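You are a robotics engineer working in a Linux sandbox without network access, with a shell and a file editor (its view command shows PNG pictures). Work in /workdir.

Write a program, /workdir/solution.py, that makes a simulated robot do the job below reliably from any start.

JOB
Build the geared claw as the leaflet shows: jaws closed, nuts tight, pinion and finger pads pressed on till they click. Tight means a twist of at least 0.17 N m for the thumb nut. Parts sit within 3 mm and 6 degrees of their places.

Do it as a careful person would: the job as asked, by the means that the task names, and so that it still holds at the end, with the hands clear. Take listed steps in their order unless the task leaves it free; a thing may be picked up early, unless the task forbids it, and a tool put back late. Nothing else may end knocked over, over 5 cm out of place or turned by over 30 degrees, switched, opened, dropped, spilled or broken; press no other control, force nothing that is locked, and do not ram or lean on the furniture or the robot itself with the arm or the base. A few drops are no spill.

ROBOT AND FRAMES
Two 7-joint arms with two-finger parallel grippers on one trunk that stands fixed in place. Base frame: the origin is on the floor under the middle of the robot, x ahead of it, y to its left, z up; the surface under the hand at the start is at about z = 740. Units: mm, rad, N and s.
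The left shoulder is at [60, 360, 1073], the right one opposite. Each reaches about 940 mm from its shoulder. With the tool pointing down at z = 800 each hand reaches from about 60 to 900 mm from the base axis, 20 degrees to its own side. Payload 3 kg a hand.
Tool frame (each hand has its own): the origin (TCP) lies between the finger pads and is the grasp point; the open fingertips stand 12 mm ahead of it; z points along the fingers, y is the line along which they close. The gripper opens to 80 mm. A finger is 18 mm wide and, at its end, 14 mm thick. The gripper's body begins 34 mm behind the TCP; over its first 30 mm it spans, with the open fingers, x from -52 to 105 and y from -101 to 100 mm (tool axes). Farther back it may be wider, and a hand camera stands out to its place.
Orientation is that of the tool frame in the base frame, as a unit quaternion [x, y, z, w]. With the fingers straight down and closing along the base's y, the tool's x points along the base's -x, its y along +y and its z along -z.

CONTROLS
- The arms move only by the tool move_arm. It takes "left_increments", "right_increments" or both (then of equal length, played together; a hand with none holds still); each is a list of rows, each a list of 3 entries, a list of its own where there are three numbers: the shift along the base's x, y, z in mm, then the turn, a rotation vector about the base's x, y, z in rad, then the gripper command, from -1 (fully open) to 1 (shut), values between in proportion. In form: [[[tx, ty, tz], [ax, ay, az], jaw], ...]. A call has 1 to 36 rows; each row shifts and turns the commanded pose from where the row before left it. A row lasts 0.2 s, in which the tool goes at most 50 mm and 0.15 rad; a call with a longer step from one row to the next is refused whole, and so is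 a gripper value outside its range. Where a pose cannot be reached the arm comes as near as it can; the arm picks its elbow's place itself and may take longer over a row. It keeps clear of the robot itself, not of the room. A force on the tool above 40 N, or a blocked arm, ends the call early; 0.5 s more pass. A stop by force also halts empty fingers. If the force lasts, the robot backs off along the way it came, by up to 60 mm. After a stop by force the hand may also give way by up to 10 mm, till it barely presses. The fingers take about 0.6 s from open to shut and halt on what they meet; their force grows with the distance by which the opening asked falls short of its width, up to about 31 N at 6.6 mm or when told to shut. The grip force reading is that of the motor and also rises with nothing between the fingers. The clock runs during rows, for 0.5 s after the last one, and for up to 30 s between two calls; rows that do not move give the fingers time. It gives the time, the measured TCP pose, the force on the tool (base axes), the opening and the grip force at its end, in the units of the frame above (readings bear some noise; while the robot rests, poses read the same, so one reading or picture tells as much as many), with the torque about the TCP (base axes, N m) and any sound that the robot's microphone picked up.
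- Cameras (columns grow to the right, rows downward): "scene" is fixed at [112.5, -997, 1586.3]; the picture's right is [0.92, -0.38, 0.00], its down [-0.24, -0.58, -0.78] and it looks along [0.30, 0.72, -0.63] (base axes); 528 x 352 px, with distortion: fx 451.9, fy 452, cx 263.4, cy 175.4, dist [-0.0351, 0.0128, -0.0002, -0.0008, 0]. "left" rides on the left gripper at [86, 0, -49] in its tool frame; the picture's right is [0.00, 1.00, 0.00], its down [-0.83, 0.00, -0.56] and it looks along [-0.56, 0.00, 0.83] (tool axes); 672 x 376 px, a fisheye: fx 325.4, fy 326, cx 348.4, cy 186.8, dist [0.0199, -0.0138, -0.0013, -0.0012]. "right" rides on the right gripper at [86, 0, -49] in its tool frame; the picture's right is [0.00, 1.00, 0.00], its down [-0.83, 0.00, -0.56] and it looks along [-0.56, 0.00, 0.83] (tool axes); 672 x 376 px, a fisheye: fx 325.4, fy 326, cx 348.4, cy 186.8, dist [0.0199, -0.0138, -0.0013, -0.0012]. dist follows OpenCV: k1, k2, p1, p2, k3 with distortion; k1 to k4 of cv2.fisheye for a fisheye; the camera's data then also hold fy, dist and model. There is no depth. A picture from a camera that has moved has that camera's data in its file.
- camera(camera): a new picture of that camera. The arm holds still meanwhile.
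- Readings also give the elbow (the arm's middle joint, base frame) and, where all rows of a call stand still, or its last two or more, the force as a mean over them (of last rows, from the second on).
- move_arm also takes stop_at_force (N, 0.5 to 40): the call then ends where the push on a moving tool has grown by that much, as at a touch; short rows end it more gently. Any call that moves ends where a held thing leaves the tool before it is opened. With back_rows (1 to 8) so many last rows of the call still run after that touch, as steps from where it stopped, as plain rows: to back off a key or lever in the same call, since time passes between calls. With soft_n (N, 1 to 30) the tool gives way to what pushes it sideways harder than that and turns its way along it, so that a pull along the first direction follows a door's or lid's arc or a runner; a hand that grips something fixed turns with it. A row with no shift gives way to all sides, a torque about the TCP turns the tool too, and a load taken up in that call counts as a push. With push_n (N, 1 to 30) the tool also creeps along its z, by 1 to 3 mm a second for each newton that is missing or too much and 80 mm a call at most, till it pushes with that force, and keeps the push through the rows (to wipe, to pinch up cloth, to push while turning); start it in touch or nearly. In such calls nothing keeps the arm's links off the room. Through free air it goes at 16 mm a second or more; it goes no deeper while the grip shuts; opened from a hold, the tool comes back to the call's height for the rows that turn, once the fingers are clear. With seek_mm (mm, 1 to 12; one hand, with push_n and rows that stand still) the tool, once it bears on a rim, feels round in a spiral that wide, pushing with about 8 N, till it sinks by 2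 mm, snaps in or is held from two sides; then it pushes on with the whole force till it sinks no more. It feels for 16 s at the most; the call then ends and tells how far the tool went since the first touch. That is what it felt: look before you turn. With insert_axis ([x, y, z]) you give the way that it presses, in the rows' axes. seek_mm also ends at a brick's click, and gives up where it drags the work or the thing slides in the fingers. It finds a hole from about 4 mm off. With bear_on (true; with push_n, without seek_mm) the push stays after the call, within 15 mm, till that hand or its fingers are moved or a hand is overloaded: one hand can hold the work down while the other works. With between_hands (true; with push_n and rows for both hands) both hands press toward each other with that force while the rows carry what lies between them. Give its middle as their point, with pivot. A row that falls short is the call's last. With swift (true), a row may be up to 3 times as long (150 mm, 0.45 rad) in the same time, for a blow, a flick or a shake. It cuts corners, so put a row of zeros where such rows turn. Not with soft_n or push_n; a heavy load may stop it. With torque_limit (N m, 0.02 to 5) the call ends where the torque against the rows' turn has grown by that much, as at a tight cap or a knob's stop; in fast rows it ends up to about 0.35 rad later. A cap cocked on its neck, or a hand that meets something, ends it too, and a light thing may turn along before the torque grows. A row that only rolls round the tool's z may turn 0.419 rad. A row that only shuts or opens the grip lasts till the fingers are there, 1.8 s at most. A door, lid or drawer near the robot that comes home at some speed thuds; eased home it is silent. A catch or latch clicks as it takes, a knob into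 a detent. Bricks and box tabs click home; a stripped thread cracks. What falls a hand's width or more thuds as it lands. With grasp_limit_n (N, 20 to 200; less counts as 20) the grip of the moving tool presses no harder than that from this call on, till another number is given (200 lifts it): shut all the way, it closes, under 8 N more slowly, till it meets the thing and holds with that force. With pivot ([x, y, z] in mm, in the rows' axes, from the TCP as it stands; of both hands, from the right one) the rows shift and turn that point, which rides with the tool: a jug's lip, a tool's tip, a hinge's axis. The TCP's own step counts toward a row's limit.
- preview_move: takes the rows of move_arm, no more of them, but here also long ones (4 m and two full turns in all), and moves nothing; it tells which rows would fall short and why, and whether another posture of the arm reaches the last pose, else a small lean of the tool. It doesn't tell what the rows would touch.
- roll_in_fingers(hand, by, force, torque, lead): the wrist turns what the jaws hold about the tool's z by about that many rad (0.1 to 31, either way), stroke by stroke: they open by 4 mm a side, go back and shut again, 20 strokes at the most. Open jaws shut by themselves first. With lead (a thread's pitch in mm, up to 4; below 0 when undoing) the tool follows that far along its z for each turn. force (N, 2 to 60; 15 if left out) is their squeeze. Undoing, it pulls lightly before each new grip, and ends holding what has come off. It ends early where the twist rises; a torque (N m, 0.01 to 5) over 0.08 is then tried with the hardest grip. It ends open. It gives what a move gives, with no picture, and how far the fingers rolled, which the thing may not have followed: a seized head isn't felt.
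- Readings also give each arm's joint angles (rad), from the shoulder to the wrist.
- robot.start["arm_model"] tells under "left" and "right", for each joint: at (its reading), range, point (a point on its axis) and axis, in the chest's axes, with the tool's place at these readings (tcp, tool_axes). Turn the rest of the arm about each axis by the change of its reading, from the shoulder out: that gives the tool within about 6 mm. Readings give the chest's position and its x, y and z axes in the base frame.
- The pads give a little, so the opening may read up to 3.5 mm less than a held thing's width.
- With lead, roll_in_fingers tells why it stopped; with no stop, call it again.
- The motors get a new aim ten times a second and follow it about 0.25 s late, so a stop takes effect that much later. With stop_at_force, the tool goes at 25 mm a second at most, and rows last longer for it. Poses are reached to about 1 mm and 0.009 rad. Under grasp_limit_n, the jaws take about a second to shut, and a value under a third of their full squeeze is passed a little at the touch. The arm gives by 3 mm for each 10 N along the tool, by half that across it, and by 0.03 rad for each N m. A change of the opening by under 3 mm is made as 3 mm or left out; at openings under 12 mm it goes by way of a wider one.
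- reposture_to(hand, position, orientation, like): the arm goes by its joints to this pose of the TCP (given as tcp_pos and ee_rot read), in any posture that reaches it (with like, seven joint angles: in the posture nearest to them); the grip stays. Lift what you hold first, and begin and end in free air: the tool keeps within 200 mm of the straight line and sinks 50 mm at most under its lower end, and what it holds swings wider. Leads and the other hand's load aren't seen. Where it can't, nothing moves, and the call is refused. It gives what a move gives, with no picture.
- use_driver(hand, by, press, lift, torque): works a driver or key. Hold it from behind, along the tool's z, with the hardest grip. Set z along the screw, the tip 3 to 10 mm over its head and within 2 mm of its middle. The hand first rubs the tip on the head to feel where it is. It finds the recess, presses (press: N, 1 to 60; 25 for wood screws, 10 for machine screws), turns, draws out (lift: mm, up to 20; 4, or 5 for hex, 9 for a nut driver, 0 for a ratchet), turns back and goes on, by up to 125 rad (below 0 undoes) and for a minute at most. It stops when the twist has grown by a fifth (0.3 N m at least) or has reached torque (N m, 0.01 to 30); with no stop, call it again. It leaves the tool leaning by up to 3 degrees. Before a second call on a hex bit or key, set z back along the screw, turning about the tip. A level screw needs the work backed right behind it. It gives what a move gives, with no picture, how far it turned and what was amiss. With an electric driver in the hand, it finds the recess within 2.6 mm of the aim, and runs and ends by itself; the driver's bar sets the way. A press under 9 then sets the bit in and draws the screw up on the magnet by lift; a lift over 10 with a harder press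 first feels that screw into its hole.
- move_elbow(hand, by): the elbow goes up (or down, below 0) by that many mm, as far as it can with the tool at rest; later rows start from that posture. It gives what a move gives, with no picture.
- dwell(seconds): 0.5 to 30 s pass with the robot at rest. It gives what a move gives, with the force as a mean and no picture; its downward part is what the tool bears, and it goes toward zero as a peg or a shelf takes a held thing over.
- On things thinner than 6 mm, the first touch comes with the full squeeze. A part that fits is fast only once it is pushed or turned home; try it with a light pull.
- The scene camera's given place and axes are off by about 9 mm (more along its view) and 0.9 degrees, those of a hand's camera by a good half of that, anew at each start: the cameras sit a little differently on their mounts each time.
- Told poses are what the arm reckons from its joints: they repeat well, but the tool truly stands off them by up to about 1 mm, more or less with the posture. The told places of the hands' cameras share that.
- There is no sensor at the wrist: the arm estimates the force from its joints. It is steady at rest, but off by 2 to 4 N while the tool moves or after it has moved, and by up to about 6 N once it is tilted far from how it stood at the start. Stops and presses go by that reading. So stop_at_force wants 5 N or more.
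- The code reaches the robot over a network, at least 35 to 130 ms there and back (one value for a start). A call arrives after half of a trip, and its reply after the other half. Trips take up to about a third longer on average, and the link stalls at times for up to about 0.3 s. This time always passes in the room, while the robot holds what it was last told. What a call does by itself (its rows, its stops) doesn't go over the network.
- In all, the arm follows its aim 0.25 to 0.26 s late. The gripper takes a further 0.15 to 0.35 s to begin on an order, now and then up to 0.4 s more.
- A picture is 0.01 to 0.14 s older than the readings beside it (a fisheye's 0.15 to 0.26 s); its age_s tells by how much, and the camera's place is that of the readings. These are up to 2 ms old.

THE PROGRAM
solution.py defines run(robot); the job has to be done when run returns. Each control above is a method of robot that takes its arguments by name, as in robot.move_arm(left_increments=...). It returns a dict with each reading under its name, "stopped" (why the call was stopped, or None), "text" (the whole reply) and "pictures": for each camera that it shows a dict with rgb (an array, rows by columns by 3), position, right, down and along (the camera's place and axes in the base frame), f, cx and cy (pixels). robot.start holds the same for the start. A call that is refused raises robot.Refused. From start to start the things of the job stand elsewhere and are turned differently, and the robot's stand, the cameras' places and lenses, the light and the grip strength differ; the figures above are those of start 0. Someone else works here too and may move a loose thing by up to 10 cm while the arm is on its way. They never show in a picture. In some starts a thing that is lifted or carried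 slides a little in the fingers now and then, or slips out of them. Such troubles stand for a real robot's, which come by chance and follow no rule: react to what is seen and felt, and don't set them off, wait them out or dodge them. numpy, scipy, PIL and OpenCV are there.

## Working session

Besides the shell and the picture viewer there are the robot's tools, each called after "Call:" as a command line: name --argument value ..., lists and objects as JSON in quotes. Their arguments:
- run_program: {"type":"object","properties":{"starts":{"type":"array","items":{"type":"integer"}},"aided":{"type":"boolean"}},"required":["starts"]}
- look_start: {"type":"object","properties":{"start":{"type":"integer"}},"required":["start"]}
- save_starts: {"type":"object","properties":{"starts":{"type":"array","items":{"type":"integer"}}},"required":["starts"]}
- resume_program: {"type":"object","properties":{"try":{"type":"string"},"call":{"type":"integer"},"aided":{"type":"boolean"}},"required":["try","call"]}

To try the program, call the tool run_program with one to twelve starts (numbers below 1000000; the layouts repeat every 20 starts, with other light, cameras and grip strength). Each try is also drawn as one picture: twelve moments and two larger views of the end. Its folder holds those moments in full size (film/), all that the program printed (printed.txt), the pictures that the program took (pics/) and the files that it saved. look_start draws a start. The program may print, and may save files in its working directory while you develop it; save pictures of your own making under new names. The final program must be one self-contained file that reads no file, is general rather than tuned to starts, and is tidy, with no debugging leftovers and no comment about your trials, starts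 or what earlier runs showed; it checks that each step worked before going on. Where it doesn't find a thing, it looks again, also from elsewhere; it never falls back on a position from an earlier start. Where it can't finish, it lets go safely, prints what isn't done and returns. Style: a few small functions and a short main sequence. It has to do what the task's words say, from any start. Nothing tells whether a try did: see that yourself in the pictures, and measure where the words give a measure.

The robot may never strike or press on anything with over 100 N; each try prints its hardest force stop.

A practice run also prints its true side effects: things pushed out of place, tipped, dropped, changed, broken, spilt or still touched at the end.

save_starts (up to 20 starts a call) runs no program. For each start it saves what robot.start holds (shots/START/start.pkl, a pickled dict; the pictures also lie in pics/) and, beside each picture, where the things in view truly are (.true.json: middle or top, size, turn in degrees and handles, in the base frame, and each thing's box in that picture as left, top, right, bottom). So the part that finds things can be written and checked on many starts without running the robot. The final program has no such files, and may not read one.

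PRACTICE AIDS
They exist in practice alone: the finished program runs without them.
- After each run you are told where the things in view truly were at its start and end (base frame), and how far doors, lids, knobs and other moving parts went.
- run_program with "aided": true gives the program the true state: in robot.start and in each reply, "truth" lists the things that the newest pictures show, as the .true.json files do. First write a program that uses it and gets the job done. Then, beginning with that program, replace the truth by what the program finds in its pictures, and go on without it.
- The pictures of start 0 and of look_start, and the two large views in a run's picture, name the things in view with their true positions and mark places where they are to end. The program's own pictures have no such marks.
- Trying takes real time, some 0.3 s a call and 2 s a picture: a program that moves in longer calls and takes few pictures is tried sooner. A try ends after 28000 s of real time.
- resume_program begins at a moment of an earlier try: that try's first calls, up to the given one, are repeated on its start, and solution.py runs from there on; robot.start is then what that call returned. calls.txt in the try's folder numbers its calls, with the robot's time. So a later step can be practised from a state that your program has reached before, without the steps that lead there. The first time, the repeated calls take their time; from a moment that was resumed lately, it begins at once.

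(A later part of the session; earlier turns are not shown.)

View /workdir/v/end039.png

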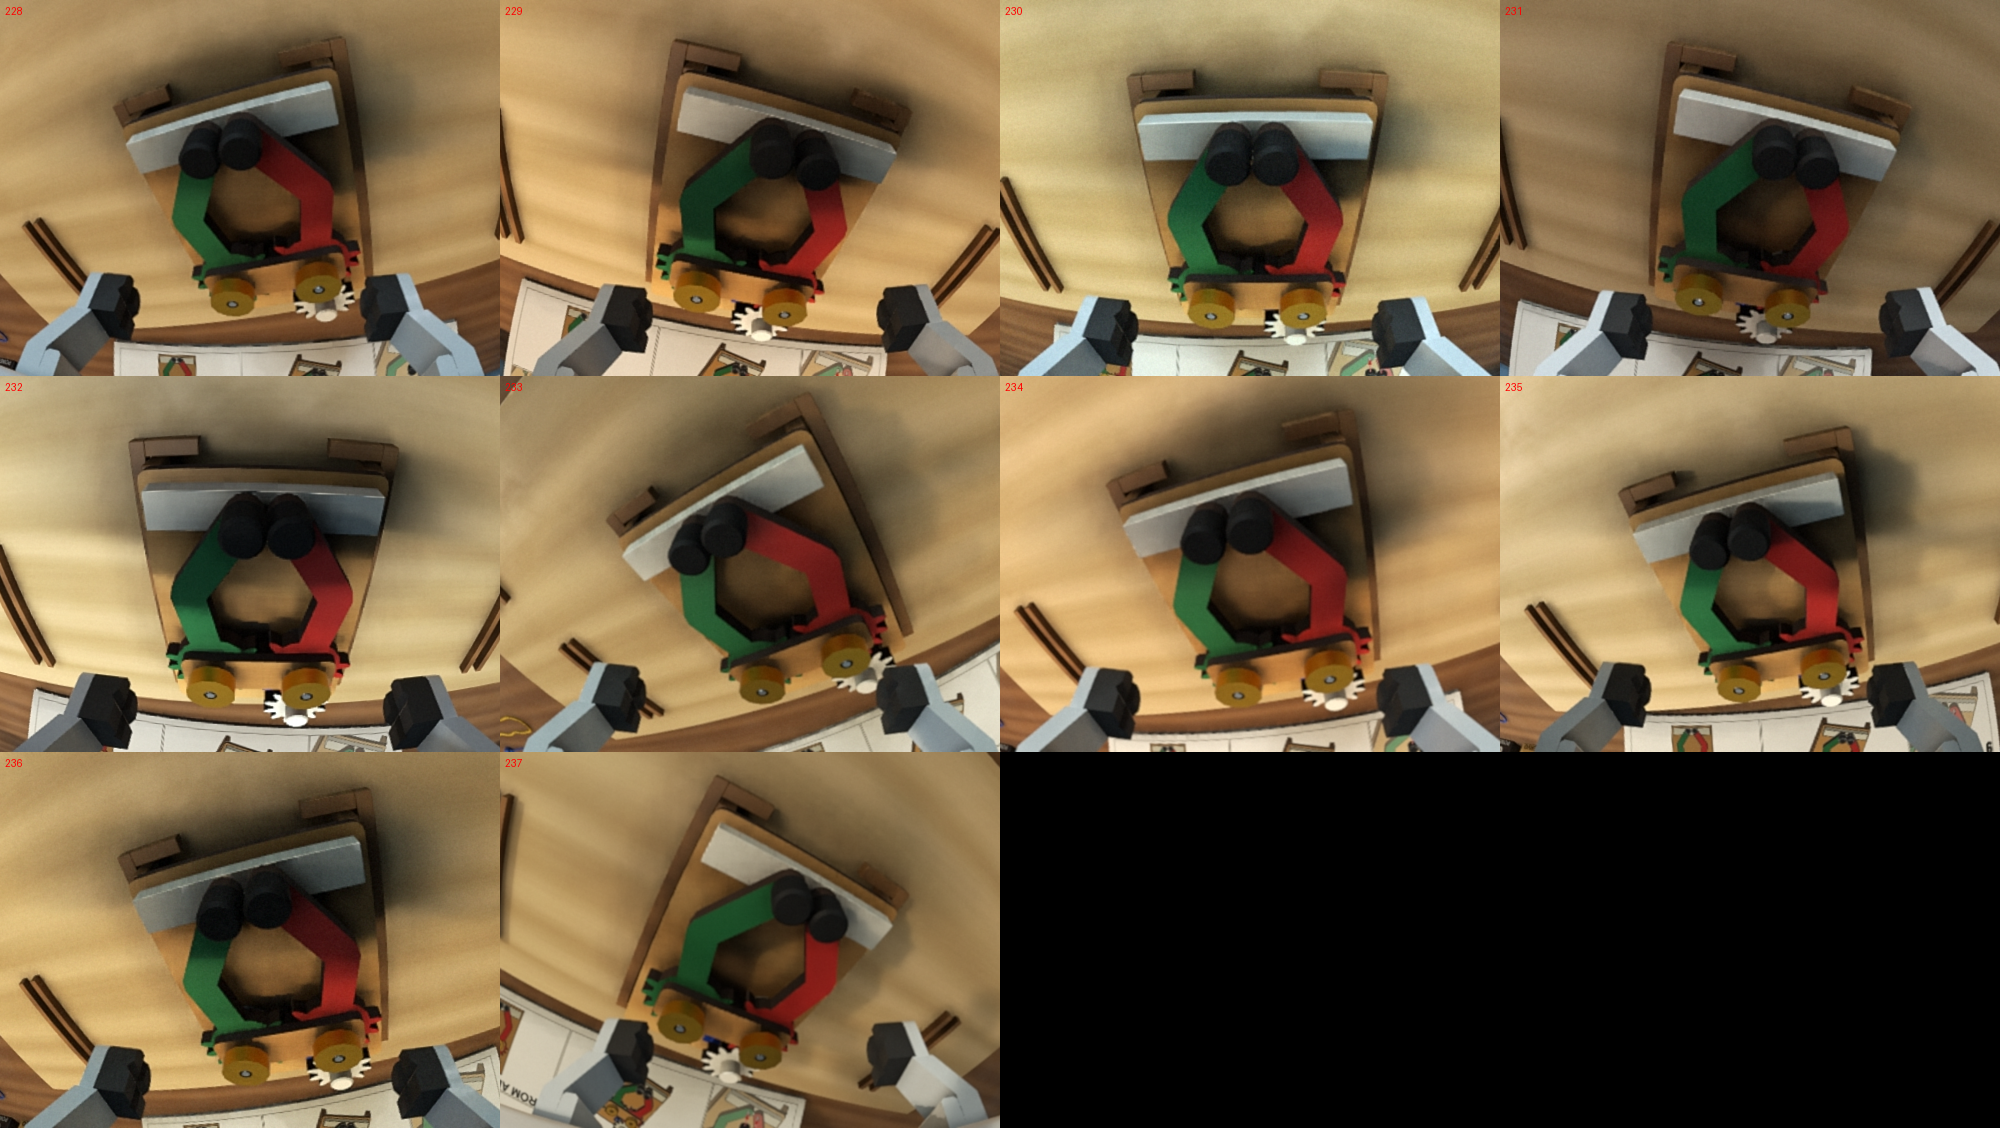

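View /workdir/runs/039_start228/film.png

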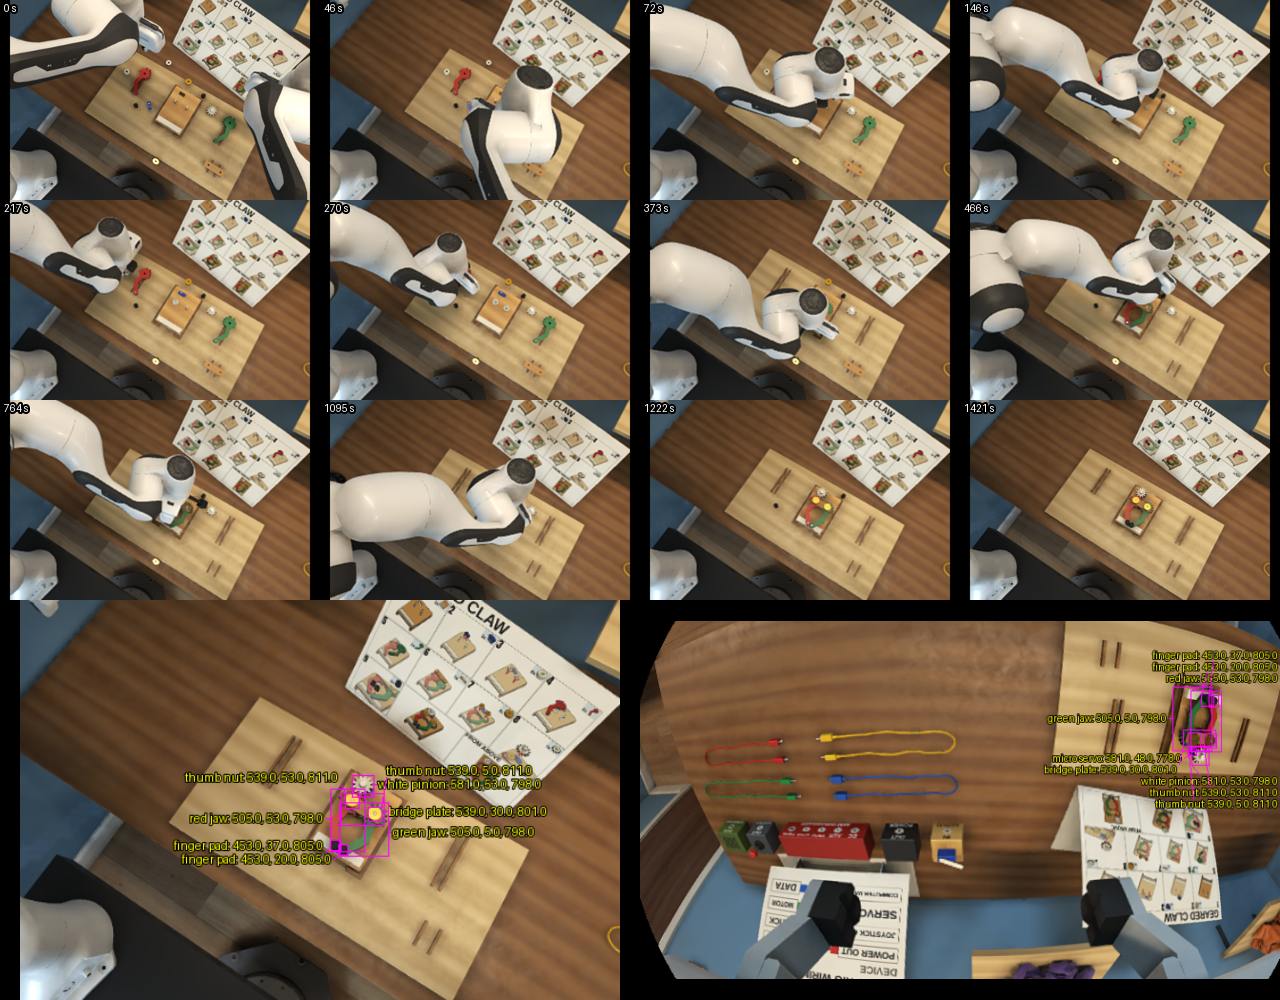

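```bash
cd /workdir; cat runs/039_start228/printed.txt; awk '{printf "%s:%s:%s ", $1,$2,substr($4,1,4)}' runs/039_start228/calls.txt | sed 's/:move//g' | fold -w 220; echo; cat dev/trace.py
```

```text
left thumb nut: it has slipped out of the fingers
The claw is built.
1:2.2 2:4.2 3:7.0 4:7.2:came 5:13.4 6:13.5:came 7:16.4 8:16.6:came 9:22.1 10:22.2:came 11:26.0 12:26.1:came 13:30.1 14:30.2:came 15:33.8 16:33.9:came 17:38.7 18:38.8:came 19:42.0 20:42.1:came 21:45.6 22:45.7:came 23:51.1
 24:55.4 25:55.5:came 26:58.5 27:58.6:came 28:64.2 29:64.3:came 30:68.1 31:68.2:came 32:72.2 33:72.3:came 34:75.9 35:76.0:came 36:80.8 37:80.9:came 38:84.0 39:84.2:came 40:87.7 41:87.8:came 42:122.0 43:122.2:came 44:126.
5 45:126.6:came 46:127.6:prev 47:130.3 48:130.4:came 49:131.9 50:133.9 51:135.7 52:138.3 53:141.8 54:141.9:came 55:143.8 56:146.4 57:148.2 58:150.0 59:153.7 60:153.9:came 61:158.2 62:158.3:came 63:163.5 64:163.6:came 65:
168.3 66:168.4:came 67:169.4:prev 68:172.9 69:173.0:came 70:174.5 71:176.7 72:178.5 73:181.9 74:185.4 75:185.6:came 76:187.5 77:191.4 78:193.2 79:195.1 80:198.6 81:198.8:came 82:203.1 83:203.2:came 84:207.1 85:207.2:came
 86:211.5 87:211.6:came 88:213.2:prev 89:216.9 90:217.0:came 91:218.5 92:220.5 93:222.3 94:225.4 95:228.4 96:228.6:came 97:230.5 98:233.1 99:235.6 100:237.4 101:239.2 102:242.7 103:242.9:came 104:247.2 105:247.3:came 106
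:250.7 107:250.8:came 108:255.5 109:255.6:came 110:257.8:prev 111:264.5 112:264.6:came 113:266.1 114:268.3 115:270.1 116:272.9 117:275.6 118:275.7:came 119:277.8 120:280.4 121:282.0 122:282.1:came 123:284.6 124:286.5 125
:290.8 126:290.9:came 127:295.2 128:295.3:came 129:300.3 130:304.6 131:304.7:came 132:309.0 133:309.1:came 134:311.4:prev 135:314.8 136:314.9:came 137:316.4 138:318.7 139:320.3 140:323.1 141:325.8 142:325.9:came 143:328.
3 144:331.6 145:332.6 146:332.7:came 147:335.4 148:337.2 149:341.9 150:342.1:came 151:346.8 152:346.9:came 153:353.6 154:353.8:came 155:358.0 156:358.2:came 157:363.6 158:368.3 159:370.7 160:372.5 161:374.4 162:376.0 163
:381.3 164:381.4:came 165:385.7 166:385.8:came 167:391.2 168:395.0 169:395.1:came 170:400.7 171:400.8:came 172:408.4 173:408.6:prev 174:414.6 175:414.7:came 176:416.2 177:418.2 178:420.1 179:422.9 180:425.9 181:426.1:cam
e 182:428.6 183:431.0 184:432.6 185:434.2 186:437.8 187:437.9:came 188:442.2 189:442.3:came 190:449.5 191:449.6:came 192:454.3 193:454.4:came 194:455.6:prev 195:459.4 196:459.6:came 197:461.1 198:463.1 199:464.9 200:466.
3 201:467.5 202:469.1 203:470.8 204:475.1 205:479.7 206:479.9:came 207:484.6 208:484.7:came 209:485.5 210:487.9:repo 211:492.1 212:492.3:came 213:495.4 214:495.5:came 215:499.0 216:499.1:came 217:503.4 218:508.5 219:508.
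6:came 220:513.3 221:513.4:came 222:517.7 223:517.8:came 224:520.9 225:521.0:came 226:524.6 227:524.7:came 228:545.6 229:545.7:came 230:550.1 231:550.2:came 232:551.4:prev 233:555.1 234:555.2:came 235:556.7 236:558.7 237
:560.6 238:563.6 239:567.0 240:567.2:came 241:569.8 242:571.2 243:635.8:roll 244:696.3:roll 245:764.3:roll 246:789.8:roll 247:791.4 248:793.0 249:797.0 250:797.1:came 251:801.4 252:801.5:came 253:807.3 254:812.0 255:812.
1:came 256:816.8 257:817.0:came 258:826.7 259:826.8:came 260:839.1 261:840.5 262:840.6:came 263:847.2:prev 264:855.8 265:857.2 266:857.3:came 267:858.8 268:861.0 269:862.8 270:866.0 271:872.4 272:875.4 273:877.0 274:879.
0 275:885.0 276:889.7 277:889.8:came 278:894.5 279:894.7:came 280:896.5:prev 281:899.6 282:899.7:came 283:901.2 284:903.4 285:905.2 286:908.3 287:911.8 288:911.9:came 289:914.5 290:915.9 291:978.4:roll 292:1039.3:roll 29
3:1077.8:roll 294:1079.6 295:1081.2 296:1082.3 297:1084.3:repo 298:1090.1 299:1090.2:came 300:1094.5 301:1094.7:came 302:1100.7 303:1100.8:came 304:1105.5 305:1105.7:came 306:1110.4 307:1112.8 308:1114.7 309:1116.3 310:1
117.9 311:1123.4 312:1123.5:came 313:1127.9 314:1128.0:came 315:1132.8 316:1135.3 317:1136.9 318:1138.7 319:1140.3 320:1145.9 321:1146.0:came 322:1150.3 323:1150.4:came 324:1156.0 325:1161.9 326:1162.0:came 327:1166.7 32
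8:1166.8:came 329:1168.6:prev 330:1173.1 331:1173.2:came 332:1174.7 333:1176.9 334:1178.7 335:1181.5 336:1185.4 337:1185.5:came 338:1188.1 339:1190.0 340:1191.3 341:1193.9 342:1200.4 343:1202.2 344:1203.9 345:1210.8 346:
1211.0:came 347:1216.1 348:1216.2:came 349:1222.4 350:1226.6 351:1226.8:came 352:1231.4 353:1231.6:came 354:1233.3:prev 355:1236.4 356:1236.5:came 357:1238.0 358:1240.2 359:1241.5 360:1244.6 361:1247.2 362:1247.3:came 36
3:1249.8 364:1251.2 365:1252.3 366:1255.0 367:1257.2 368:1258.8 369:1260.0 370:1263.1 371:1263.3:came 372:1267.6 373:1267.7:came 374:1273.6 375:1279.0 376:1279.2:came 377:1283.9 378:1284.0:came 379:1284.9:prev 380:1291.2
 381:1291.3:came 382:1292.8 383:1295.0 384:1296.8 385:1299.9 386:1304.3 387:1304.4:came 388:1307.2 389:1308.7 390:1309.9 391:1312.5 392:1314.7 393:1316.3 394:1317.6 395:1321.1 396:1321.3:came 397:1325.5 398:1325.7:came 3
99:1332.7 400:1332.8:came 401:1337.2 402:1337.3:came 403:1343.4 404:1348.1 405:1350.6 406:1352.2 407:1354.0 408:1355.6 409:1361.0 410:1361.1:came 411:1365.5 412:1365.6:came 413:1372.8 414:1372.9:came 415:1377.2 416:1377.
3:came 417:1383.4 418:1385.8 419:1387.8 420:1389.1 421:1390.7 422:1392.3 423:1398.5 424:1398.6:came 425:1403.0 426:1403.1:came 427:1410.1 428:1410.2:came 429:1414.6 430:1414.7:came 431:1421.0 


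# ======== development tracing ========
import pickle, time, os, traceback
np.set_printoptions(precision=2, suppress=True, linewidth=200)
LOG = open("trace.txt", "w"); JOINTS = open("joints.txt", "w"); SHOTS = []; STATE = {}
def log(*a): print(f"[{STATE.get('clock',0):.0f}]", *a, file=LOG, flush=True)
def fp(T): return f"({T[0,3]:.1f},{T[1,3]:.1f},{T[2,3]:.1f}|y{heading(T[:,0]):.1f},l{lean(T):.1f})"
def ft(T): return f"({T[0,3]:.1f},{T[1,3]:.1f},{T[2,3]:.1f}|{angles_of(T).round(0)})"
class Spy:
    def __init__(s, r): s.r = r; s.start = r.start; s.Refused = r.Refused; s.n = 0
    def __getattr__(s, name):
        def call(**k):
            s.n += 1; out = getattr(s.r, name)(**k)
            if 'clock' in out: STATE['clock'] = out['clock']
            if out.get('truth'): STATE['truth'] = out['truth']
            extra = ' | '.join(x for x in out['text'].split('\n') if not x.startswith(('left_', 'right_', 'chest', 'clock', 'left joints', 'right joints', 'hardest press') + ('stops so far',) * (x == STATE.get('stops', 'stops so far: 0'))))
            STATE['stops'] = next((x for x in out['text'].split('\n') if x.startswith('stops so far')), STATE.get('stops', 'stops so far: 0'))
            side = k.get('hand') or ('left' if 'left_increments' in k else 'right')
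            opts = {a: b for a, b in k.items() if 'increments' not in a and a not in ('position', 'orientation', 'like', 'hand')}
            if side + '_elbow' in out and name != 'camera': print(s.n, out['clock'], name, side[0], out[side + '_tcp_pos'], out[side + '_joint angles'], out[side + '_elbow'], out[side + '_grip_width'], out[side + '_ft_force'], file=JOINTS, flush=True)
            if name == 'preview_move':
                if 'short' in extra: log('  preview', extra[:170])
            elif name != 'camera' and (opts or extra or name != 'move_arm'):
                log(f'  #{s.n}', name, side[0], opts, out[side + '_tcp_pos'], 'F', out[side + '_ft_force'], 'w', out[side + '_grip_width'], extra[:260])
            return out
        return call
_look = Hand.look
def look(self):
    v = _look(self); SHOTS.append(dict(rgb=cv2.imencode('.png', v.rgb.astype(np.uint8))[1], tool=v.tool, opening=v.opening, focal=v.focal, centre=v.centre, warp=v.warp, side=self.side, skew=self.lens.skew, gain=self.lens.gain, truth=STATE.get('truth'), clock=STATE.get('clock'), tag=traceback.extract_stack()[-2 - (traceback.extract_stack()[-2].name == 'view_from')].name, step=STATE.get('step'), load=self.load and (self.load[0].kind.name, self.load[1]), base=STATE['bench'].base, parts=[(p.kind.name, p.where) for p in STATE['bench'].parts])); return v
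Hand.look = look
def traced(name, before=None, after=None):
    f = globals()[name]
    def g(*a, **k):
        t = time.process_time(); pre = before(*a) if before else None
        r = f(*a, **k)
        if after: log(name, after(r, pre, *a), f'cpu{time.process_time()-t:.0f}')
        return r
    globals()[name] = g
traced('find_base', lambda b: STATE.update(bench=b), lambda r, p, b: fp(b.base) + ' leaflet' + fp(b.leaflet))
traced('calibrate', None, lambda r, p, b, h: f"{h.side} {len(r)} {fp(b.base)} {h.lens.skew[:3,3]} m{match(BASE,b.base,r):.2f}")
traced('survey', None, lambda r, p, b, *v: ' '.join(q.kind.name[:3] + fp(q.where) for q in b.parts if q not in b.mounted.values()) + ' leaflet' + fp(b.leaflet))
traced('attempt', lambda b, s, f: (STATE.update(step=s.name), log('=====', s.name, f, 'call', b.hands[0].robot.n)))
traced('examine', None, lambda r, p, b, q: f"{len(r)} views {fp(q.where)} q{match(q.kind.shape,q.where,r,b.around(q.middle,q)):.2f} fill{filling(q.kind,q.where,r):.2f}")
traced('make_plan', None, lambda r, p, b, q, *a: f"{r.hand.side} seats={r.seats} pick{ft(q.where@r.hold)} e{effort(b,r.hand,q.where@r.hold):.2f} place{ft(r.target@r.hold)} e{effort(b,r.hand,r.target@r.hold):.2f} grip{apply(inverse(r.hold),q.kind.grips[0][0])} lean>{lean(r.target):.0f}")
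traced('reach_for', lambda b, q, *a: q.where, lambda r, p, b, q, plan, v: f"refit {(q.where-p)[:3,3]}")
traced('pick_up', None, lambda r, p, b, q, plan: f"w{plan.hand.width} held{plan.hand.load[1][:3,3]}")
traced('check_load', lambda b, h, v: h.load[1], lambda r, p, b, h, v: f"d{(h.load[1]-p)[:3,3]} rot{np.degrees(Rotation.from_matrix(h.load[1][:3,:3]@p[:3,:3].T).as_rotvec())} m{match(h.load[0].kind.shape,h.load[0].where,[v]):.2f}")
traced('follow_claw', None, lambda r, p, b, v: fp(b.base) + ''.join(f" {n[:3]}{fp(inverse(b.base)@b.mounted[n].where)}" for n in ('servo', 'red jaw', 'green jaw') if n in b.mounted))
for n in ('slide_on', 'press_on', 'screw_on'): traced(n, lambda h, g: log('  goal', ft(g), 'at', ft(h.tool)))
for s in STEPS: s.fasten = globals()[s.fasten.__name__]
traced('misfit', None, lambda r, *a: f"{r:.2f}")
_T = Trouble.__init__
def _init(self, *a): log('TROUBLE', *a); _T(self, *a)
Trouble.__init__ = _init
_run = run
def run(robot):
    import cProfile; P = cProfile.Profile(time.process_time)
    try: P.runcall(_run, Spy(robot)); P.dump_stats('prof')
    except Exception: log(traceback.format_exc()); print(traceback.format_exc()[-400:])
    finally: log('cpu', time.process_time(), 'maxrss', __import__('resource').getrusage(0).ru_maxrss // 1024); pickle.dump(SHOTS, open('shots.pkl', 'wb'))
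```

```bash
cd /workdir; cmp solution.py dev/final_038.py && cat > solution.py <<'EOF'
def run(robot):
    print([l for l in robot.start["text"].splitlines() if not l.startswith(("chest", "left_joint", "right_joint"))])
EOF
```

```text
(no output)
```

Call:
resume_program --try "039_start228" --call 209

```text
start 228: the program ran to its end; ended at 486 s after 0 calls; force stops 0; side effects: none; picture: runs/040_start228/film.png
truly, at the start (base frame, mm): micro servo middle [479.0, 133.0, 770.0], turned -138.0 degrees; bridge plate middle [405.0, -190.0, 765.0], turned -90.0 degrees; red jaw middle [546.0, 220.0, 771.0], turned -90.0 degrees; nylon spacer middle [680.0, 168.0, 745.0], turned -163.0 degrees; green jaw middle [546.0, -160.0, 771.0], turned -90.0 degrees; nylon spacer middle [552.0, 288.0, 759.0], turned 176.0 degrees; white pinion middle [590.0, -80.0, 764.0], turned -90.0 degrees; thumb nut middle [644.0, 55.0, 760.0], turned 129.0 degrees; finger pad middle [625.0, -24.0, 761.0], turned -26.0 degrees; thumb nut middle [321.0, 2.0, 750.0], turned -67.0 degrees; finger pad middle [453.0, 179.0, 761.0], turned 96.0 degrees; geared claw leaflet middle [823.0, -22.0, 873.0], turned -100.0 degrees; claw base middle [520.0, 30.0, 786.0], turned -90.0 degrees; claw project board middle [490.0, 30.0, 751.0], turned -90.0 degrees
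truly, at the end (base frame, mm): micro servo middle [582.0, 49.0, 778.0], turned -90.0 degrees; bridge plate middle [538.0, 30.0, 801.0], turned -90.0 degrees; red jaw middle [505.0, 53.0, 798.0], turned -89.0 degrees; nylon spacer middle [539.0, 53.0, 783.0], turned 135.0 degrees; green jaw middle [505.0, 6.0, 798.0], turned -91.0 degrees; nylon spacer middle [539.0, 6.0, 783.0], turned 175.0 degrees; white pinion middle [590.0, -80.0, 764.0], turned -90.0 degrees; thumb nut middle [644.0, 58.0, 760.0], turned 138.0 degrees; finger pad middle [625.0, -24.0, 761.0], turned -26.0 degrees; thumb nut middle [320.0, 2.0, 749.0], turned -67.0 degrees; finger pad middle [453.0, 179.0, 761.0], turned 96.0 degrees; claw base middle [520.0, 30.0, 786.0], turned -90.0 degrees; geared claw leaflet middle [823.0, -22.0, 873.0], turned -100.0 degrees; claw project board middle [490.0, 30.0, 751.0], turned -90.0 degrees
['clock: 485.5', 'left_tcp_pos: [430.0, 439.8, 1249.8]', 'left_ee_rot: [0.0, 1.0, 0.001, 0.001]', 'left_ft_force: [-0.7, 0.8, -1.2]', 'left_mean force: [-0.73, 0.91, -1.2]', 'left_wrist_torque: [0.04, -0.02, -0.1]', 'left_grip_width: 9.9', 'left_grip_force: 0.1', 'left_elbow: [-38.1, 360.9, 1384.9]', 'right_tcp_pos: [610.7, -54.7, 937.3]', 'right_ee_rot: [-0.707, 0.708, 0.003, 0.001]', 'right_ft_force: [-0.7, -0.9, 1.8]', 'right_mean force: [-0.59, -0.95, 1.89]', 'right_wrist_torque: [0.1, -0.06, 0.04]', 'right_grip_width: 80.2', 'right_grip_force: 0.2', 'right_elbow: [293.0, -369.0, 1302.0]', "right joints allow a turn about the tool's z of: [2.967, -3.142]"]
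```

Call:
resume_program --try "039_start228" --call 296

```text
start 228: the program ran to its end; ended at 736 s after 0 calls; force stops 1, the hardest at 46 N; side effects: none; picture: runs/041_start228/film.png
truly, at the start (base frame, mm): micro servo middle [479.0, 133.0, 770.0], turned -138.0 degrees; bridge plate middle [405.0, -190.0, 765.0], turned -90.0 degrees; red jaw middle [546.0, 220.0, 771.0], turned -90.0 degrees; nylon spacer middle [680.0, 168.0, 745.0], turned -163.0 degrees; green jaw middle [546.0, -160.0, 771.0], turned -90.0 degrees; nylon spacer middle [552.0, 288.0, 759.0], turned 176.0 degrees; white pinion middle [590.0, -80.0, 764.0], turned -90.0 degrees; thumb nut middle [644.0, 55.0, 760.0], turned 129.0 degrees; finger pad middle [625.0, -24.0, 761.0], turned -26.0 degrees; thumb nut middle [321.0, 2.0, 750.0], turned -67.0 degrees; finger pad middle [453.0, 179.0, 761.0], turned 96.0 degrees; geared claw leaflet middle [823.0, -22.0, 873.0], turned -100.0 degrees; claw base middle [520.0, 30.0, 786.0], turned -90.0 degrees; claw project board middle [490.0, 30.0, 751.0], turned -90.0 degrees
truly, at the end (base frame, mm): micro servo middle [581.0, 49.0, 778.0], turned -90.0 degrees; bridge plate middle [538.0, 30.0, 801.0], turned -90.0 degrees; red jaw middle [504.0, 53.0, 798.0], turned -89.0 degrees; green jaw middle [504.0, 6.0, 798.0], turned -91.0 degrees; white pinion middle [590.0, -80.0, 764.0], turned -90.0 degrees; thumb nut middle [643.0, 57.0, 760.0], turned 113.0 degrees; finger pad middle [625.0, -24.0, 761.0], turned -26.0 degrees; thumb nut middle [637.0, 31.0, 760.0], turned -114.0 degrees; finger pad middle [453.0, 179.0, 761.0], turned 96.0 degrees; claw base middle [519.0, 30.0, 786.0], turned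 -90.0 degrees; claw project board middle [490.0, 30.0, 751.0], turned -90.0 degrees; geared claw leaflet middle [823.0, -22.0, 873.0], turned -100.0 degrees
['clock: 735.8', 'left_tcp_pos: [540.1, 6.7, 944.5]', 'left_ee_rot: [0.635, 0.772, 0.007, -0.009]', 'left_ft_force: [-2.2, 1.8, -1.2]', 'left_wrist_torque: [-0.16, -0.18, -0.11]', 'left_grip_width: 80.2', 'left_grip_force: 0.1', 'left_elbow: [221.9, 288.9, 1347.9]', 'right_tcp_pos: [431.1, -439.4, 1249.9]', 'right_ee_rot: [-0.001, 1.0, 0.0, -0.002]', 'right_ft_force: [-0.4, -0.4, 1.1]', 'right_wrist_torque: [0.03, -0.11, -0.12]', 'right_grip_width: 32.7', 'right_grip_force: 0.0', 'right_elbow: [-40.0, -391.9, 1382.2]', "left joints allow a turn about the tool's z of: [3.491, -2.793]", 'stops so far: 1, the hardest at 46 N']
```

Call:
resume_program --try "039_start228" --call 269

```text
start 228: the program ran to its end; ended at 863 s after 0 calls; force stops 0; side effects: gc nut1 is still touched; picture: runs/042_start228/film.png
truly, at the start (base frame, mm): micro servo middle [479.0, 133.0, 770.0], turned -138.0 degrees; bridge plate middle [405.0, -190.0, 765.0], turned -90.0 degrees; red jaw middle [546.0, 220.0, 771.0], turned -90.0 degrees; nylon spacer middle [680.0, 168.0, 745.0], turned -163.0 degrees; green jaw middle [546.0, -160.0, 771.0], turned -90.0 degrees; nylon spacer middle [552.0, 288.0, 759.0], turned 176.0 degrees; white pinion middle [590.0, -80.0, 764.0], turned -90.0 degrees; thumb nut middle [644.0, 55.0, 760.0], turned 129.0 degrees; finger pad middle [625.0, -24.0, 761.0], turned -26.0 degrees; thumb nut middle [321.0, 2.0, 750.0], turned -67.0 degrees; finger pad middle [453.0, 179.0, 761.0], turned 96.0 degrees; geared claw leaflet middle [823.0, -22.0, 873.0],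 turned -100.0 degrees; claw base middle [520.0, 30.0, 786.0], turned -90.0 degrees; claw project board middle [490.0, 30.0, 751.0], turned -90.0 degrees
truly, at the end (base frame, mm): micro servo middle [581.0, 49.0, 778.0], turned -90.0 degrees; bridge plate middle [538.0, 30.0, 801.0], turned -90.0 degrees; red jaw middle [505.0, 53.0, 798.0], turned -88.0 degrees; green jaw middle [504.0, 6.0, 798.0], turned -90.0 degrees; white pinion middle [590.0, -80.0, 764.0], turned -90.0 degrees; thumb nut middle [539.0, 54.0, 811.0], turned 54.0 degrees; finger pad middle [625.0, -24.0, 761.0], turned -26.0 degrees; thumb nut middle [320.0, 2.0, 749.0], turned -68.0 degrees; finger pad middle [453.0, 179.0, 761.0], turned 96.0 degrees; claw project board middle [490.0, 30.0, 751.0], turned -90.0 degrees; claw base middle [519.0, 30.0, 786.0], turned -91.0 degrees
['clock: 862.8', 'left_tcp_pos: [430.8, 439.5, 1250.1]', 'left_ee_rot: [0.004, 1.0, 0.002, -0.002]', 'left_ft_force: [-0.6, 0.1, 0.9]', 'left_mean force: [-0.62, 0.23, 1.04]', 'left_wrist_torque: [0.09, 0.21, -0.12]', 'left_grip_width: 80.2', 'left_grip_force: 0.1', 'left_elbow: [-37.1, 368.8, 1385.1]', 'right_tcp_pos: [314.0, 1.7, 756.0]', 'right_ee_rot: [-0.043, 0.996, 0.003, 0.076]', 'right_ft_force: [-1.3, -1.0, 2.3]', 'right_mean force: [-1.32, -0.94, 2.24]', 'right_wrist_torque: [0.34, -0.41, -0.01]', 'right_grip_width: 22.4', 'right_grip_force: 30.0', 'right_elbow: [157.0, -175.1, 1324.0]', "right joints allow a turn about the tool's z of: [2.094, -5.585]"]
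```

Call:
resume_program --try "039_start228" --call 275

```text
start 228: the program ran to its end; ended at 885 s after 0 calls; force stops 0; side effects: none; picture: runs/043_start228/film.png
truly, at the start (base frame, mm): micro servo middle [479.0, 133.0, 770.0], turned -138.0 degrees; bridge plate middle [405.0, -190.0, 765.0], turned -90.0 degrees; red jaw middle [546.0, 220.0, 771.0], turned -90.0 degrees; nylon spacer middle [680.0, 168.0, 745.0], turned -163.0 degrees; green jaw middle [546.0, -160.0, 771.0], turned -90.0 degrees; nylon spacer middle [552.0, 288.0, 759.0], turned 176.0 degrees; white pinion middle [590.0, -80.0, 764.0], turned -90.0 degrees; thumb nut middle [644.0, 55.0, 760.0], turned 129.0 degrees; finger pad middle [625.0, -24.0, 761.0], turned -26.0 degrees; thumb nut middle [321.0, 2.0, 750.0], turned -67.0 degrees; finger pad middle [453.0, 179.0, 761.0], turned 96.0 degrees; geared claw leaflet middle [823.0, -22.0, 873.0], turned -100.0 degrees; claw base middle [520.0, 30.0, 786.0], turned -90.0 degrees; claw project board middle [490.0, 30.0, 751.0], turned -90.0 degrees
truly, at the end (base frame, mm): micro servo middle [581.0, 49.0, 778.0], turned -90.0 degrees; bridge plate middle [538.0, 30.0, 801.0], turned -90.0 degrees; red jaw middle [505.0, 53.0, 798.0], turned -88.0 degrees; green jaw middle [504.0, 6.0, 798.0], turned -90.0 degrees; white pinion middle [590.0, -80.0, 764.0], turned -90.0 degrees; thumb nut middle [539.0, 54.0, 811.0], turned 54.0 degrees; finger pad middle [625.0, -24.0, 761.0], turned -26.0 degrees; thumb nut middle [360.0, 30.0, 760.0], turned 52.0 degrees; finger pad middle [453.0, 179.0, 761.0], turned 96.0 degrees
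['clock: 885.0', 'left_tcp_pos: [430.8, 439.5, 1250.1]', 'left_ee_rot: [0.004, 1.0, 0.002, -0.002]', 'left_ft_force: [-1.8, 1.4, -0.3]', 'left_mean force: [-1.84, 1.51, -0.26]', 'left_wrist_torque: [-0.23, -0.08, 0.05]', 'left_grip_width: 80.2', 'left_grip_force: 0.1', 'left_elbow: [-37.1, 368.8, 1385.1]', 'right_tcp_pos: [430.5, -439.1, 1249.9]', 'right_ee_rot: [0.002, 1.0, 0.0, 0.001]', 'right_ft_force: [-1.9, -1.9, 1.7]', 'right_mean force: [-1.95, -1.99, 2.31]', 'right_wrist_torque: [0.14, -0.28, 0.1]', 'right_grip_width: 32.7', 'right_grip_force: 0.0', 'right_elbow: [-41.0, -390.1, 1382.0]', "right joints allow a turn about the tool's z of: [3.491, -4.712]"]
```

Call:
resume_program --try "039_start228" --call 345

```text
start 228: the program ran to its end; ended at 877 s after 0 calls; force stops 1, the hardest at 40 N; side effects: none; picture: runs/044_start228/film.png
truly, at the start (base frame, mm): micro servo middle [479.0, 133.0, 770.0], turned -138.0 degrees; bridge plate middle [405.0, -190.0, 765.0], turned -90.0 degrees; red jaw middle [546.0, 220.0, 771.0], turned -90.0 degrees; nylon spacer middle [680.0, 168.0, 745.0], turned -163.0 degrees; green jaw middle [546.0, -160.0, 771.0], turned -90.0 degrees; nylon spacer middle [552.0, 288.0, 759.0], turned 176.0 degrees; white pinion middle [590.0, -80.0, 764.0], turned -90.0 degrees; thumb nut middle [644.0, 55.0, 760.0], turned 129.0 degrees; finger pad middle [625.0, -24.0, 761.0], turned -26.0 degrees; thumb nut middle [321.0, 2.0, 750.0], turned -67.0 degrees; finger pad middle [453.0, 179.0, 761.0], turned 96.0 degrees; geared claw leaflet middle [823.0, -22.0, 873.0], turned -100.0 degrees; claw base middle [520.0, 30.0, 786.0], turned -90.0 degrees; claw project board middle [490.0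, 30.0, 751.0], turned -90.0 degrees
truly, at the end (base frame, mm): micro servo middle [582.0, 48.0, 778.0], turned -90.0 degrees; bridge plate middle [539.0, 30.0, 801.0], turned -90.0 degrees; red jaw middle [505.0, 52.0, 798.0], turned -88.0 degrees; green jaw middle [505.0, 5.0, 798.0], turned -90.0 degrees; white pinion middle [582.0, 53.0, 800.0], turned -153.0 degrees; thumb nut middle [643.0, 57.0, 760.0], turned 113.0 degrees; finger pad middle [625.0, -24.0, 761.0], turned -26.0 degrees; thumb nut middle [637.0, 31.0, 760.0], turned -114.0 degrees; finger pad middle [453.0, 179.0, 761.0], turned 96.0 degrees; claw base middle [520.0, 29.0, 786.0], turned -90.0 degrees; claw project board middle [490.0, 30.0, 751.0], turned -90.0 degrees; geared claw leaflet middle [823.0, -22.0, 873.0], turned -100.0 degrees
['clock: 876.9', 'left_tcp_pos: [430.3, 439.7, 1249.6]', 'left_ee_rot: [0.0, 1.0, 0.001, 0.0]', 'left_ft_force: [-1.1, 1.1, -0.5]', 'left_mean force: [-1.21, 0.96, -0.49]', 'left_wrist_torque: [-0.07, 0.05, 0.0]', 'left_grip_width: 80.2', 'left_grip_force: 0.1', 'left_elbow: [-37.1, 478.9, 1360.9]', 'right_tcp_pos: [528.5, 76.4, 861.6]', 'right_ee_rot: [0.966, -0.258, 0.009, -0.001]', 'right_ft_force: [0.3, -0.9, 1.1]', 'right_mean force: [0.26, -0.88, 1.19]', 'right_wrist_torque: [0.11, -0.15, 0.12]', 'right_grip_width: 79.8', 'right_grip_force: 0.2', 'right_elbow: [255.0, -225.0, 1298.0]', "right joints allow a turn about the tool's z of: [4.538, -2.269]", 'stops so far: 2, the hardest at 46 N']
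```

Call:
resume_program --try "039_start228" --call 295

```text
start 228: the program ran to its end; ended at 1081 s after 0 calls; force stops 0; side effects: none; picture: runs/045_start228/film.png
truly, at the start (base frame, mm): micro servo middle [479.0, 133.0, 770.0], turned -138.0 degrees; bridge plate middle [405.0, -190.0, 765.0], turned -90.0 degrees; red jaw middle [546.0, 220.0, 771.0], turned -90.0 degrees; nylon spacer middle [680.0, 168.0, 745.0], turned -163.0 degrees; green jaw middle [546.0, -160.0, 771.0], turned -90.0 degrees; nylon spacer middle [552.0, 288.0, 759.0], turned 176.0 degrees; white pinion middle [590.0, -80.0, 764.0], turned -90.0 degrees; thumb nut middle [644.0, 55.0, 760.0], turned 129.0 degrees; finger pad middle [625.0, -24.0, 761.0], turned -26.0 degrees; thumb nut middle [321.0, 2.0, 750.0], turned -67.0 degrees; finger pad middle [453.0, 179.0, 761.0], turned 96.0 degrees; geared claw leaflet middle [823.0, -22.0, 873.0], turned -100.0 degrees; claw base middle [520.0, 30.0, 786.0], turned -90.0 degrees; claw project board middle [490.0, 30.0, 751.0], turned -90.0 degrees
truly, at the end (base frame, mm): micro servo middle [580.0, 49.0, 778.0], turned -89.0 degrees; bridge plate middle [538.0, 30.0, 801.0], turned -89.0 degrees; red jaw middle [504.0, 52.0, 798.0], turned -87.0 degrees; green jaw middle [505.0, 5.0, 798.0], turned -89.0 degrees; white pinion middle [590.0, -80.0, 764.0], turned -90.0 degrees; thumb nut middle [538.0, 54.0, 811.0], turned 56.0 degrees; finger pad middle [625.0, -24.0, 761.0], turned -26.0 degrees; thumb nut middle [539.0, 6.0, 811.0], turned 88.0 degrees; finger pad middle [453.0, 179.0, 761.0], turned 96.0 degrees; claw base middle [519.0, 30.0, 786.0], turned -89.0 degrees; claw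 project board middle [490.0, 30.0, 751.0], turned -90.0 degrees; geared claw leaflet middle [823.0, -22.0, 873.0], turned -100.0 degrees
['clock: 1081.2', 'left_tcp_pos: [537.6, 6.0, 865.9]', 'left_ee_rot: [0.821, -0.571, 0.006, 0.0]', 'left_ft_force: [-2.4, 1.0, -0.5]', 'left_mean force: [-2.52, 0.94, -0.47]', 'left_wrist_torque: [-0.08, -0.14, -0.04]', 'left_grip_width: 45.6', 'left_grip_force: 0.1', 'left_elbow: [304.9, 351.8, 1289.1]', 'right_tcp_pos: [430.8, -439.3, 1249.7]', 'right_ee_rot: [0.002, 1.0, 0.0, 0.001]', 'right_ft_force: [0.6, -1.9, 0.7]', 'right_mean force: [0.56, -1.89, 0.7]', 'right_wrist_torque: [0.38, -0.04, -0.03]', 'right_grip_width: 32.7', 'right_grip_force: 0.0', 'right_elbow: [-40.0, -390.1, 1382.0]', "left joints allow a turn about the tool's z of: [0.524, -6.283]"]
```

Call:
resume_program --try "039_start228" --call 344

```text
start 228: the program ran to its end; ended at 870 s after 0 calls; force stops 1, the hardest at 40 N; side effects: none; picture: runs/046_start228/film.png
truly, at the start (base frame, mm): micro servo middle [479.0, 133.0, 770.0], turned -138.0 degrees; bridge plate middle [405.0, -190.0, 765.0], turned -90.0 degrees; red jaw middle [546.0, 220.0, 771.0], turned -90.0 degrees; nylon spacer middle [680.0, 168.0, 745.0], turned -163.0 degrees; green jaw middle [546.0, -160.0, 771.0], turned -90.0 degrees; nylon spacer middle [552.0, 288.0, 759.0], turned 176.0 degrees; white pinion middle [590.0, -80.0, 764.0], turned -90.0 degrees; thumb nut middle [644.0, 55.0, 760.0], turned 129.0 degrees; finger pad middle [625.0, -24.0, 761.0], turned -26.0 degrees; thumb nut middle [321.0, 2.0, 750.0], turned -67.0 degrees; finger pad middle [453.0, 179.0, 761.0], turned 96.0 degrees; geared claw leaflet middle [823.0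, -22.0, 873.0], turned -100.0 degrees; claw base middle [520.0, 30.0, 786.0], turned -90.0 degrees; claw project board middle [490.0, 30.0, 751.0], turned -90.0 degrees
truly, at the end (base frame, mm): micro servo middle [582.0, 48.0, 778.0], turned -90.0 degrees; bridge plate middle [539.0, 30.0, 801.0], turned -90.0 degrees; red jaw middle [505.0, 52.0, 798.0], turned -88.0 degrees; green jaw middle [505.0, 5.0, 798.0], turned -90.0 degrees; white pinion middle [582.0, 53.0, 800.0], turned -153.0 degrees; thumb nut middle [643.0, 57.0, 760.0], turned 113.0 degrees; finger pad middle [625.0, -24.0, 761.0], turned -26.0 degrees; thumb nut middle [637.0, 31.0, 760.0], turned -114.0 degrees; finger pad middle [453.0, 179.0, 761.0], turned 96.0 degrees; claw base middle [520.0, 29.0, 786.0], turned -90.0 degrees; claw project board middle [490.0, 30.0, 751.0], turned -90.0 degrees; geared claw leaflet middle [823.0, -22.0, 873.0], turned -100.0 degrees
['clock: 870.1', 'left_tcp_pos: [430.3, 439.7, 1249.6]', 'left_ee_rot: [0.0, 1.0, 0.001, 0.0]', 'left_ft_force: [-1.2, 1.0, 0.2]', 'left_mean force: [-1.18, 1.18, 0.23]', 'left_wrist_torque: [-0.01, -0.07, 0.0]', 'left_grip_width: 80.2', 'left_grip_force: 0.1', 'left_elbow: [-37.1, 479.9, 1360.9]', 'right_tcp_pos: [584.7, 44.1, 860.9]', 'right_ee_rot: [-0.127, 0.991, -0.009, -0.035]', 'right_ft_force: [-0.2, -1.9, 0.8]', 'right_mean force: [-0.11, -1.89, 1.14]', 'right_wrist_torque: [0.23, 0.01, -0.07]', 'right_grip_width: 22.8', 'right_grip_force: 0.2', 'right_elbow: [246.0, -185.0, 1277.0]', "right joints allow a turn about the tool's z of: [2.094, -4.538]", 'stops so far: 2, the hardest at 46 N']
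```

Call:
resume_program --try "039_start228" --call 338 --aided true

```text
start 228: the program ran to its end; ended at 843 s after 0 calls; force stops 1, the hardest at 40 N; side effects: gc pinion is still touched; picture: runs/047_start228/film.png
truly, at the start (base frame, mm): micro servo middle [479.0, 133.0, 770.0], turned -138.0 degrees; bridge plate middle [405.0, -190.0, 765.0], turned -90.0 degrees; red jaw middle [546.0, 220.0, 771.0], turned -90.0 degrees; nylon spacer middle [680.0, 168.0, 745.0], turned -163.0 degrees; green jaw middle [546.0, -160.0, 771.0], turned -90.0 degrees; nylon spacer middle [552.0, 288.0, 759.0], turned 176.0 degrees; white pinion middle [590.0, -80.0, 764.0], turned -90.0 degrees; thumb nut middle [644.0, 55.0, 760.0], turned 129.0 degrees; finger pad middle [625.0, -24.0, 761.0], turned -26.0 degrees; thumb nut middle [321.0, 2.0, 750.0], turned -67.0 degrees; finger pad middle [453.0, 179.0, 761.0], turned 96.0 degrees; geared claw leaflet middle [823.0, -22.0, 873.0], turned -100.0 degrees; claw base middle [520.0, 30.0, 786.0], turned -90.0 degrees; claw project board middle [490.0, 30.0, 751.0], turned -90.0 degrees
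truly, at the end (base frame, mm): micro servo middle [581.0, 49.0, 778.0], turned -90.0 degrees; bridge plate middle [538.0, 30.0, 801.0], turned -90.0 degrees; red jaw middle [504.0, 53.0, 798.0], turned -89.0 degrees; green jaw middle [504.0, 6.0, 798.0], turned -91.0 degrees; white pinion middle [580.0, 55.0, 815.0], turned -151.0 degrees; thumb nut middle [643.0, 57.0, 760.0], turned 113.0 degrees; finger pad middle [625.0, -24.0, 761.0], turned -26.0 degrees; thumb nut middle [637.0, 31.0, 760.0], turned -114.0 degrees; finger pad middle [453.0, 179.0, 761.0], turned 96.0 degrees; claw base middle [519.0, 30.0, 786.0], turned -90.0 degrees; claw project board middle [490.0, 30.0, 751.0], turned -90.0 degrees; geared claw leaflet middle [823.0, -22.0, 873.0], turned -100.0 degrees
['clock: 843.4', 'left_tcp_pos: [430.3, 439.8, 1249.6]', 'left_ee_rot: [0.0, 1.0, 0.001, 0.0]', 'left_ft_force: [-1.3, 1.5, 0.5]', 'left_mean force: [-1.3, 1.34, 0.62]', 'left_wrist_torque: [-0.1, -0.14, -0.12]', 'left_grip_width: 80.2', 'left_grip_force: 0.1', 'left_elbow: [-37.1, 479.9, 1360.9]', 'right_tcp_pos: [581.0, 55.2, 827.2]', 'right_ee_rot: [-0.127, 0.991, -0.011, -0.035]', 'right_ft_force: [0.2, -2.1, 2.3]', 'right_mean force: [0.11, -2.04, 2.44]', 'right_wrist_torque: [0.39, 0.0, -0.04]', 'right_grip_width: 12.9', 'right_grip_force: 30.6', 'right_elbow: [251.0, -170.0, 1258.0]', "right joints allow a turn about the tool's z of: [2.094, -4.538]", 'stops so far: 2, the hardest at 46 N']
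```

Call:
resume_program --try "039_start228" --call 297

```text
start 228: the program ran to its end; ended at 741 s after 0 calls; force stops 0; side effects: none; picture: runs/048_start228/film.png
truly, at the start (base frame, mm): micro servo middle [479.0, 133.0, 770.0], turned -138.0 degrees; bridge plate middle [405.0, -190.0, 765.0], turned -90.0 degrees; red jaw middle [546.0, 220.0, 771.0], turned -90.0 degrees; nylon spacer middle [680.0, 168.0, 745.0], turned -163.0 degrees; green jaw middle [546.0, -160.0, 771.0], turned -90.0 degrees; nylon spacer middle [552.0, 288.0, 759.0], turned 176.0 degrees; white pinion middle [590.0, -80.0, 764.0], turned -90.0 degrees; thumb nut middle [644.0, 55.0, 760.0], turned 129.0 degrees; finger pad middle [625.0, -24.0, 761.0], turned -26.0 degrees; thumb nut middle [321.0, 2.0, 750.0], turned -67.0 degrees; finger pad middle [453.0, 179.0, 761.0], turned 96.0 degrees; geared claw leaflet middle [823.0, -22.0, 873.0], turned -100.0 degrees; claw base middle [520.0, 30.0, 786.0], turned -90.0 degrees; claw project board middle [490.0, 30.0, 751.0], turned -90.0 degrees
truly, at the end (base frame, mm): micro servo middle [581.0, 49.0, 778.0], turned -90.0 degrees; bridge plate middle [538.0, 30.0, 801.0], turned -90.0 degrees; red jaw middle [504.0, 53.0, 798.0], turned -89.0 degrees; green jaw middle [504.0, 6.0, 798.0], turned -91.0 degrees; white pinion middle [590.0, -80.0, 764.0], turned -90.0 degrees; thumb nut middle [643.0, 57.0, 760.0], turned 113.0 degrees; finger pad middle [625.0, -24.0, 761.0], turned -26.0 degrees; thumb nut middle [637.0, 31.0, 760.0], turned -114.0 degrees; finger pad middle [453.0, 179.0, 761.0], turned 96.0 degrees; claw base middle [519.0, 30.0, 786.0], turned -90.0 degrees; claw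 project board middle [490.0, 30.0, 751.0], turned -90.0 degrees; geared claw leaflet middle [823.0, -22.0, 873.0], turned -100.0 degrees
['clock: 740.7', 'left_tcp_pos: [537.9, 5.7, 927.6]', 'left_ee_rot: [0.82, -0.573, 0.006, 0.0]', 'left_ft_force: [-0.7, 1.4, -0.9]', 'left_wrist_torque: [-0.02, 0.0, -0.05]', 'left_grip_width: 80.2', 'left_grip_force: 0.1', 'left_elbow: [219.9, 279.9, 1345.9]', 'right_tcp_pos: [430.9, -439.4, 1250.0]', 'right_ee_rot: [-0.001, 1.0, -0.001, -0.001]', 'right_ft_force: [-1.5, -2.4, 1.0]', 'right_wrist_torque: [0.21, -0.2, 0.04]', 'right_grip_width: 32.7', 'right_grip_force: 0.0', 'right_elbow: [-40.0, -391.9, 1382.2]', 'stops so far: 1, the hardest at 46 N']
```

Call:
resume_program --try "039_start228" --call 308

```text
start 228: the program ran to its end; ended at 771 s after 0 calls; force stops 0; side effects: none; picture: runs/049_start228/film.png
truly, at the start (base frame, mm): micro servo middle [479.0, 133.0, 770.0], turned -138.0 degrees; bridge plate middle [405.0, -190.0, 765.0], turned -90.0 degrees; red jaw middle [546.0, 220.0, 771.0], turned -90.0 degrees; nylon spacer middle [680.0, 168.0, 745.0], turned -163.0 degrees; green jaw middle [546.0, -160.0, 771.0], turned -90.0 degrees; nylon spacer middle [552.0, 288.0, 759.0], turned 176.0 degrees; white pinion middle [590.0, -80.0, 764.0], turned -90.0 degrees; thumb nut middle [644.0, 55.0, 760.0], turned 129.0 degrees; finger pad middle [625.0, -24.0, 761.0], turned -26.0 degrees; thumb nut middle [321.0, 2.0, 750.0], turned -67.0 degrees; finger pad middle [453.0, 179.0, 761.0], turned 96.0 degrees; geared claw leaflet middle [823.0, -22.0, 873.0], turned -100.0 degrees; claw base middle [520.0, 30.0, 786.0], turned -90.0 degrees; claw project board middle [490.0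, 30.0, 751.0], turned -90.0 degrees
truly, at the end (base frame, mm): micro servo middle [581.0, 49.0, 778.0], turned -90.0 degrees; bridge plate middle [538.0, 30.0, 801.0], turned -90.0 degrees; red jaw middle [504.0, 53.0, 798.0], turned -89.0 degrees; green jaw middle [504.0, 6.0, 798.0], turned -91.0 degrees; white pinion middle [590.0, -80.0, 764.0], turned -90.0 degrees; thumb nut middle [643.0, 57.0, 760.0], turned 113.0 degrees; finger pad middle [625.0, -24.0, 761.0], turned -26.0 degrees; thumb nut middle [637.0, 31.0, 760.0], turned -114.0 degrees; finger pad middle [453.0, 179.0, 761.0], turned 96.0 degrees; claw base middle [519.0, 30.0, 786.0], turned -90.0 degrees; claw project board middle [490.0, 30.0, 751.0], turned -90.0 degrees; geared claw leaflet middle [823.0, -22.0, 873.0], turned -100.0 degrees
['clock: 770.9', 'left_tcp_pos: [454.1, 28.7, 812.5]', 'left_ee_rot: [-0.009, 1.0, 0.0, 0.001]', 'left_ft_force: [-2.1, -0.2, 0.3]', 'left_mean force: [-2.15, -0.35, 0.34]', 'left_wrist_torque: [0.03, -0.09, -0.07]', 'left_grip_width: 23.2', 'left_grip_force: 0.1', 'left_elbow: [181.9, 204.8, 1333.1]', 'right_tcp_pos: [431.0, -439.3, 1249.9]', 'right_ee_rot: [-0.001, 1.0, -0.001, -0.001]', 'right_ft_force: [-0.6, -2.1, 1.4]', 'right_mean force: [-0.65, -2.1, 1.36]', 'right_wrist_torque: [0.27, -0.31, 0.05]', 'right_grip_width: 32.7', 'right_grip_force: 0.0', 'right_elbow: [-40.0, -392.1, 1382.0]', "left joints allow a turn about the tool's z of: [5.061, -2.094]", 'stops so far: 1, the hardest at 46 N']
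```

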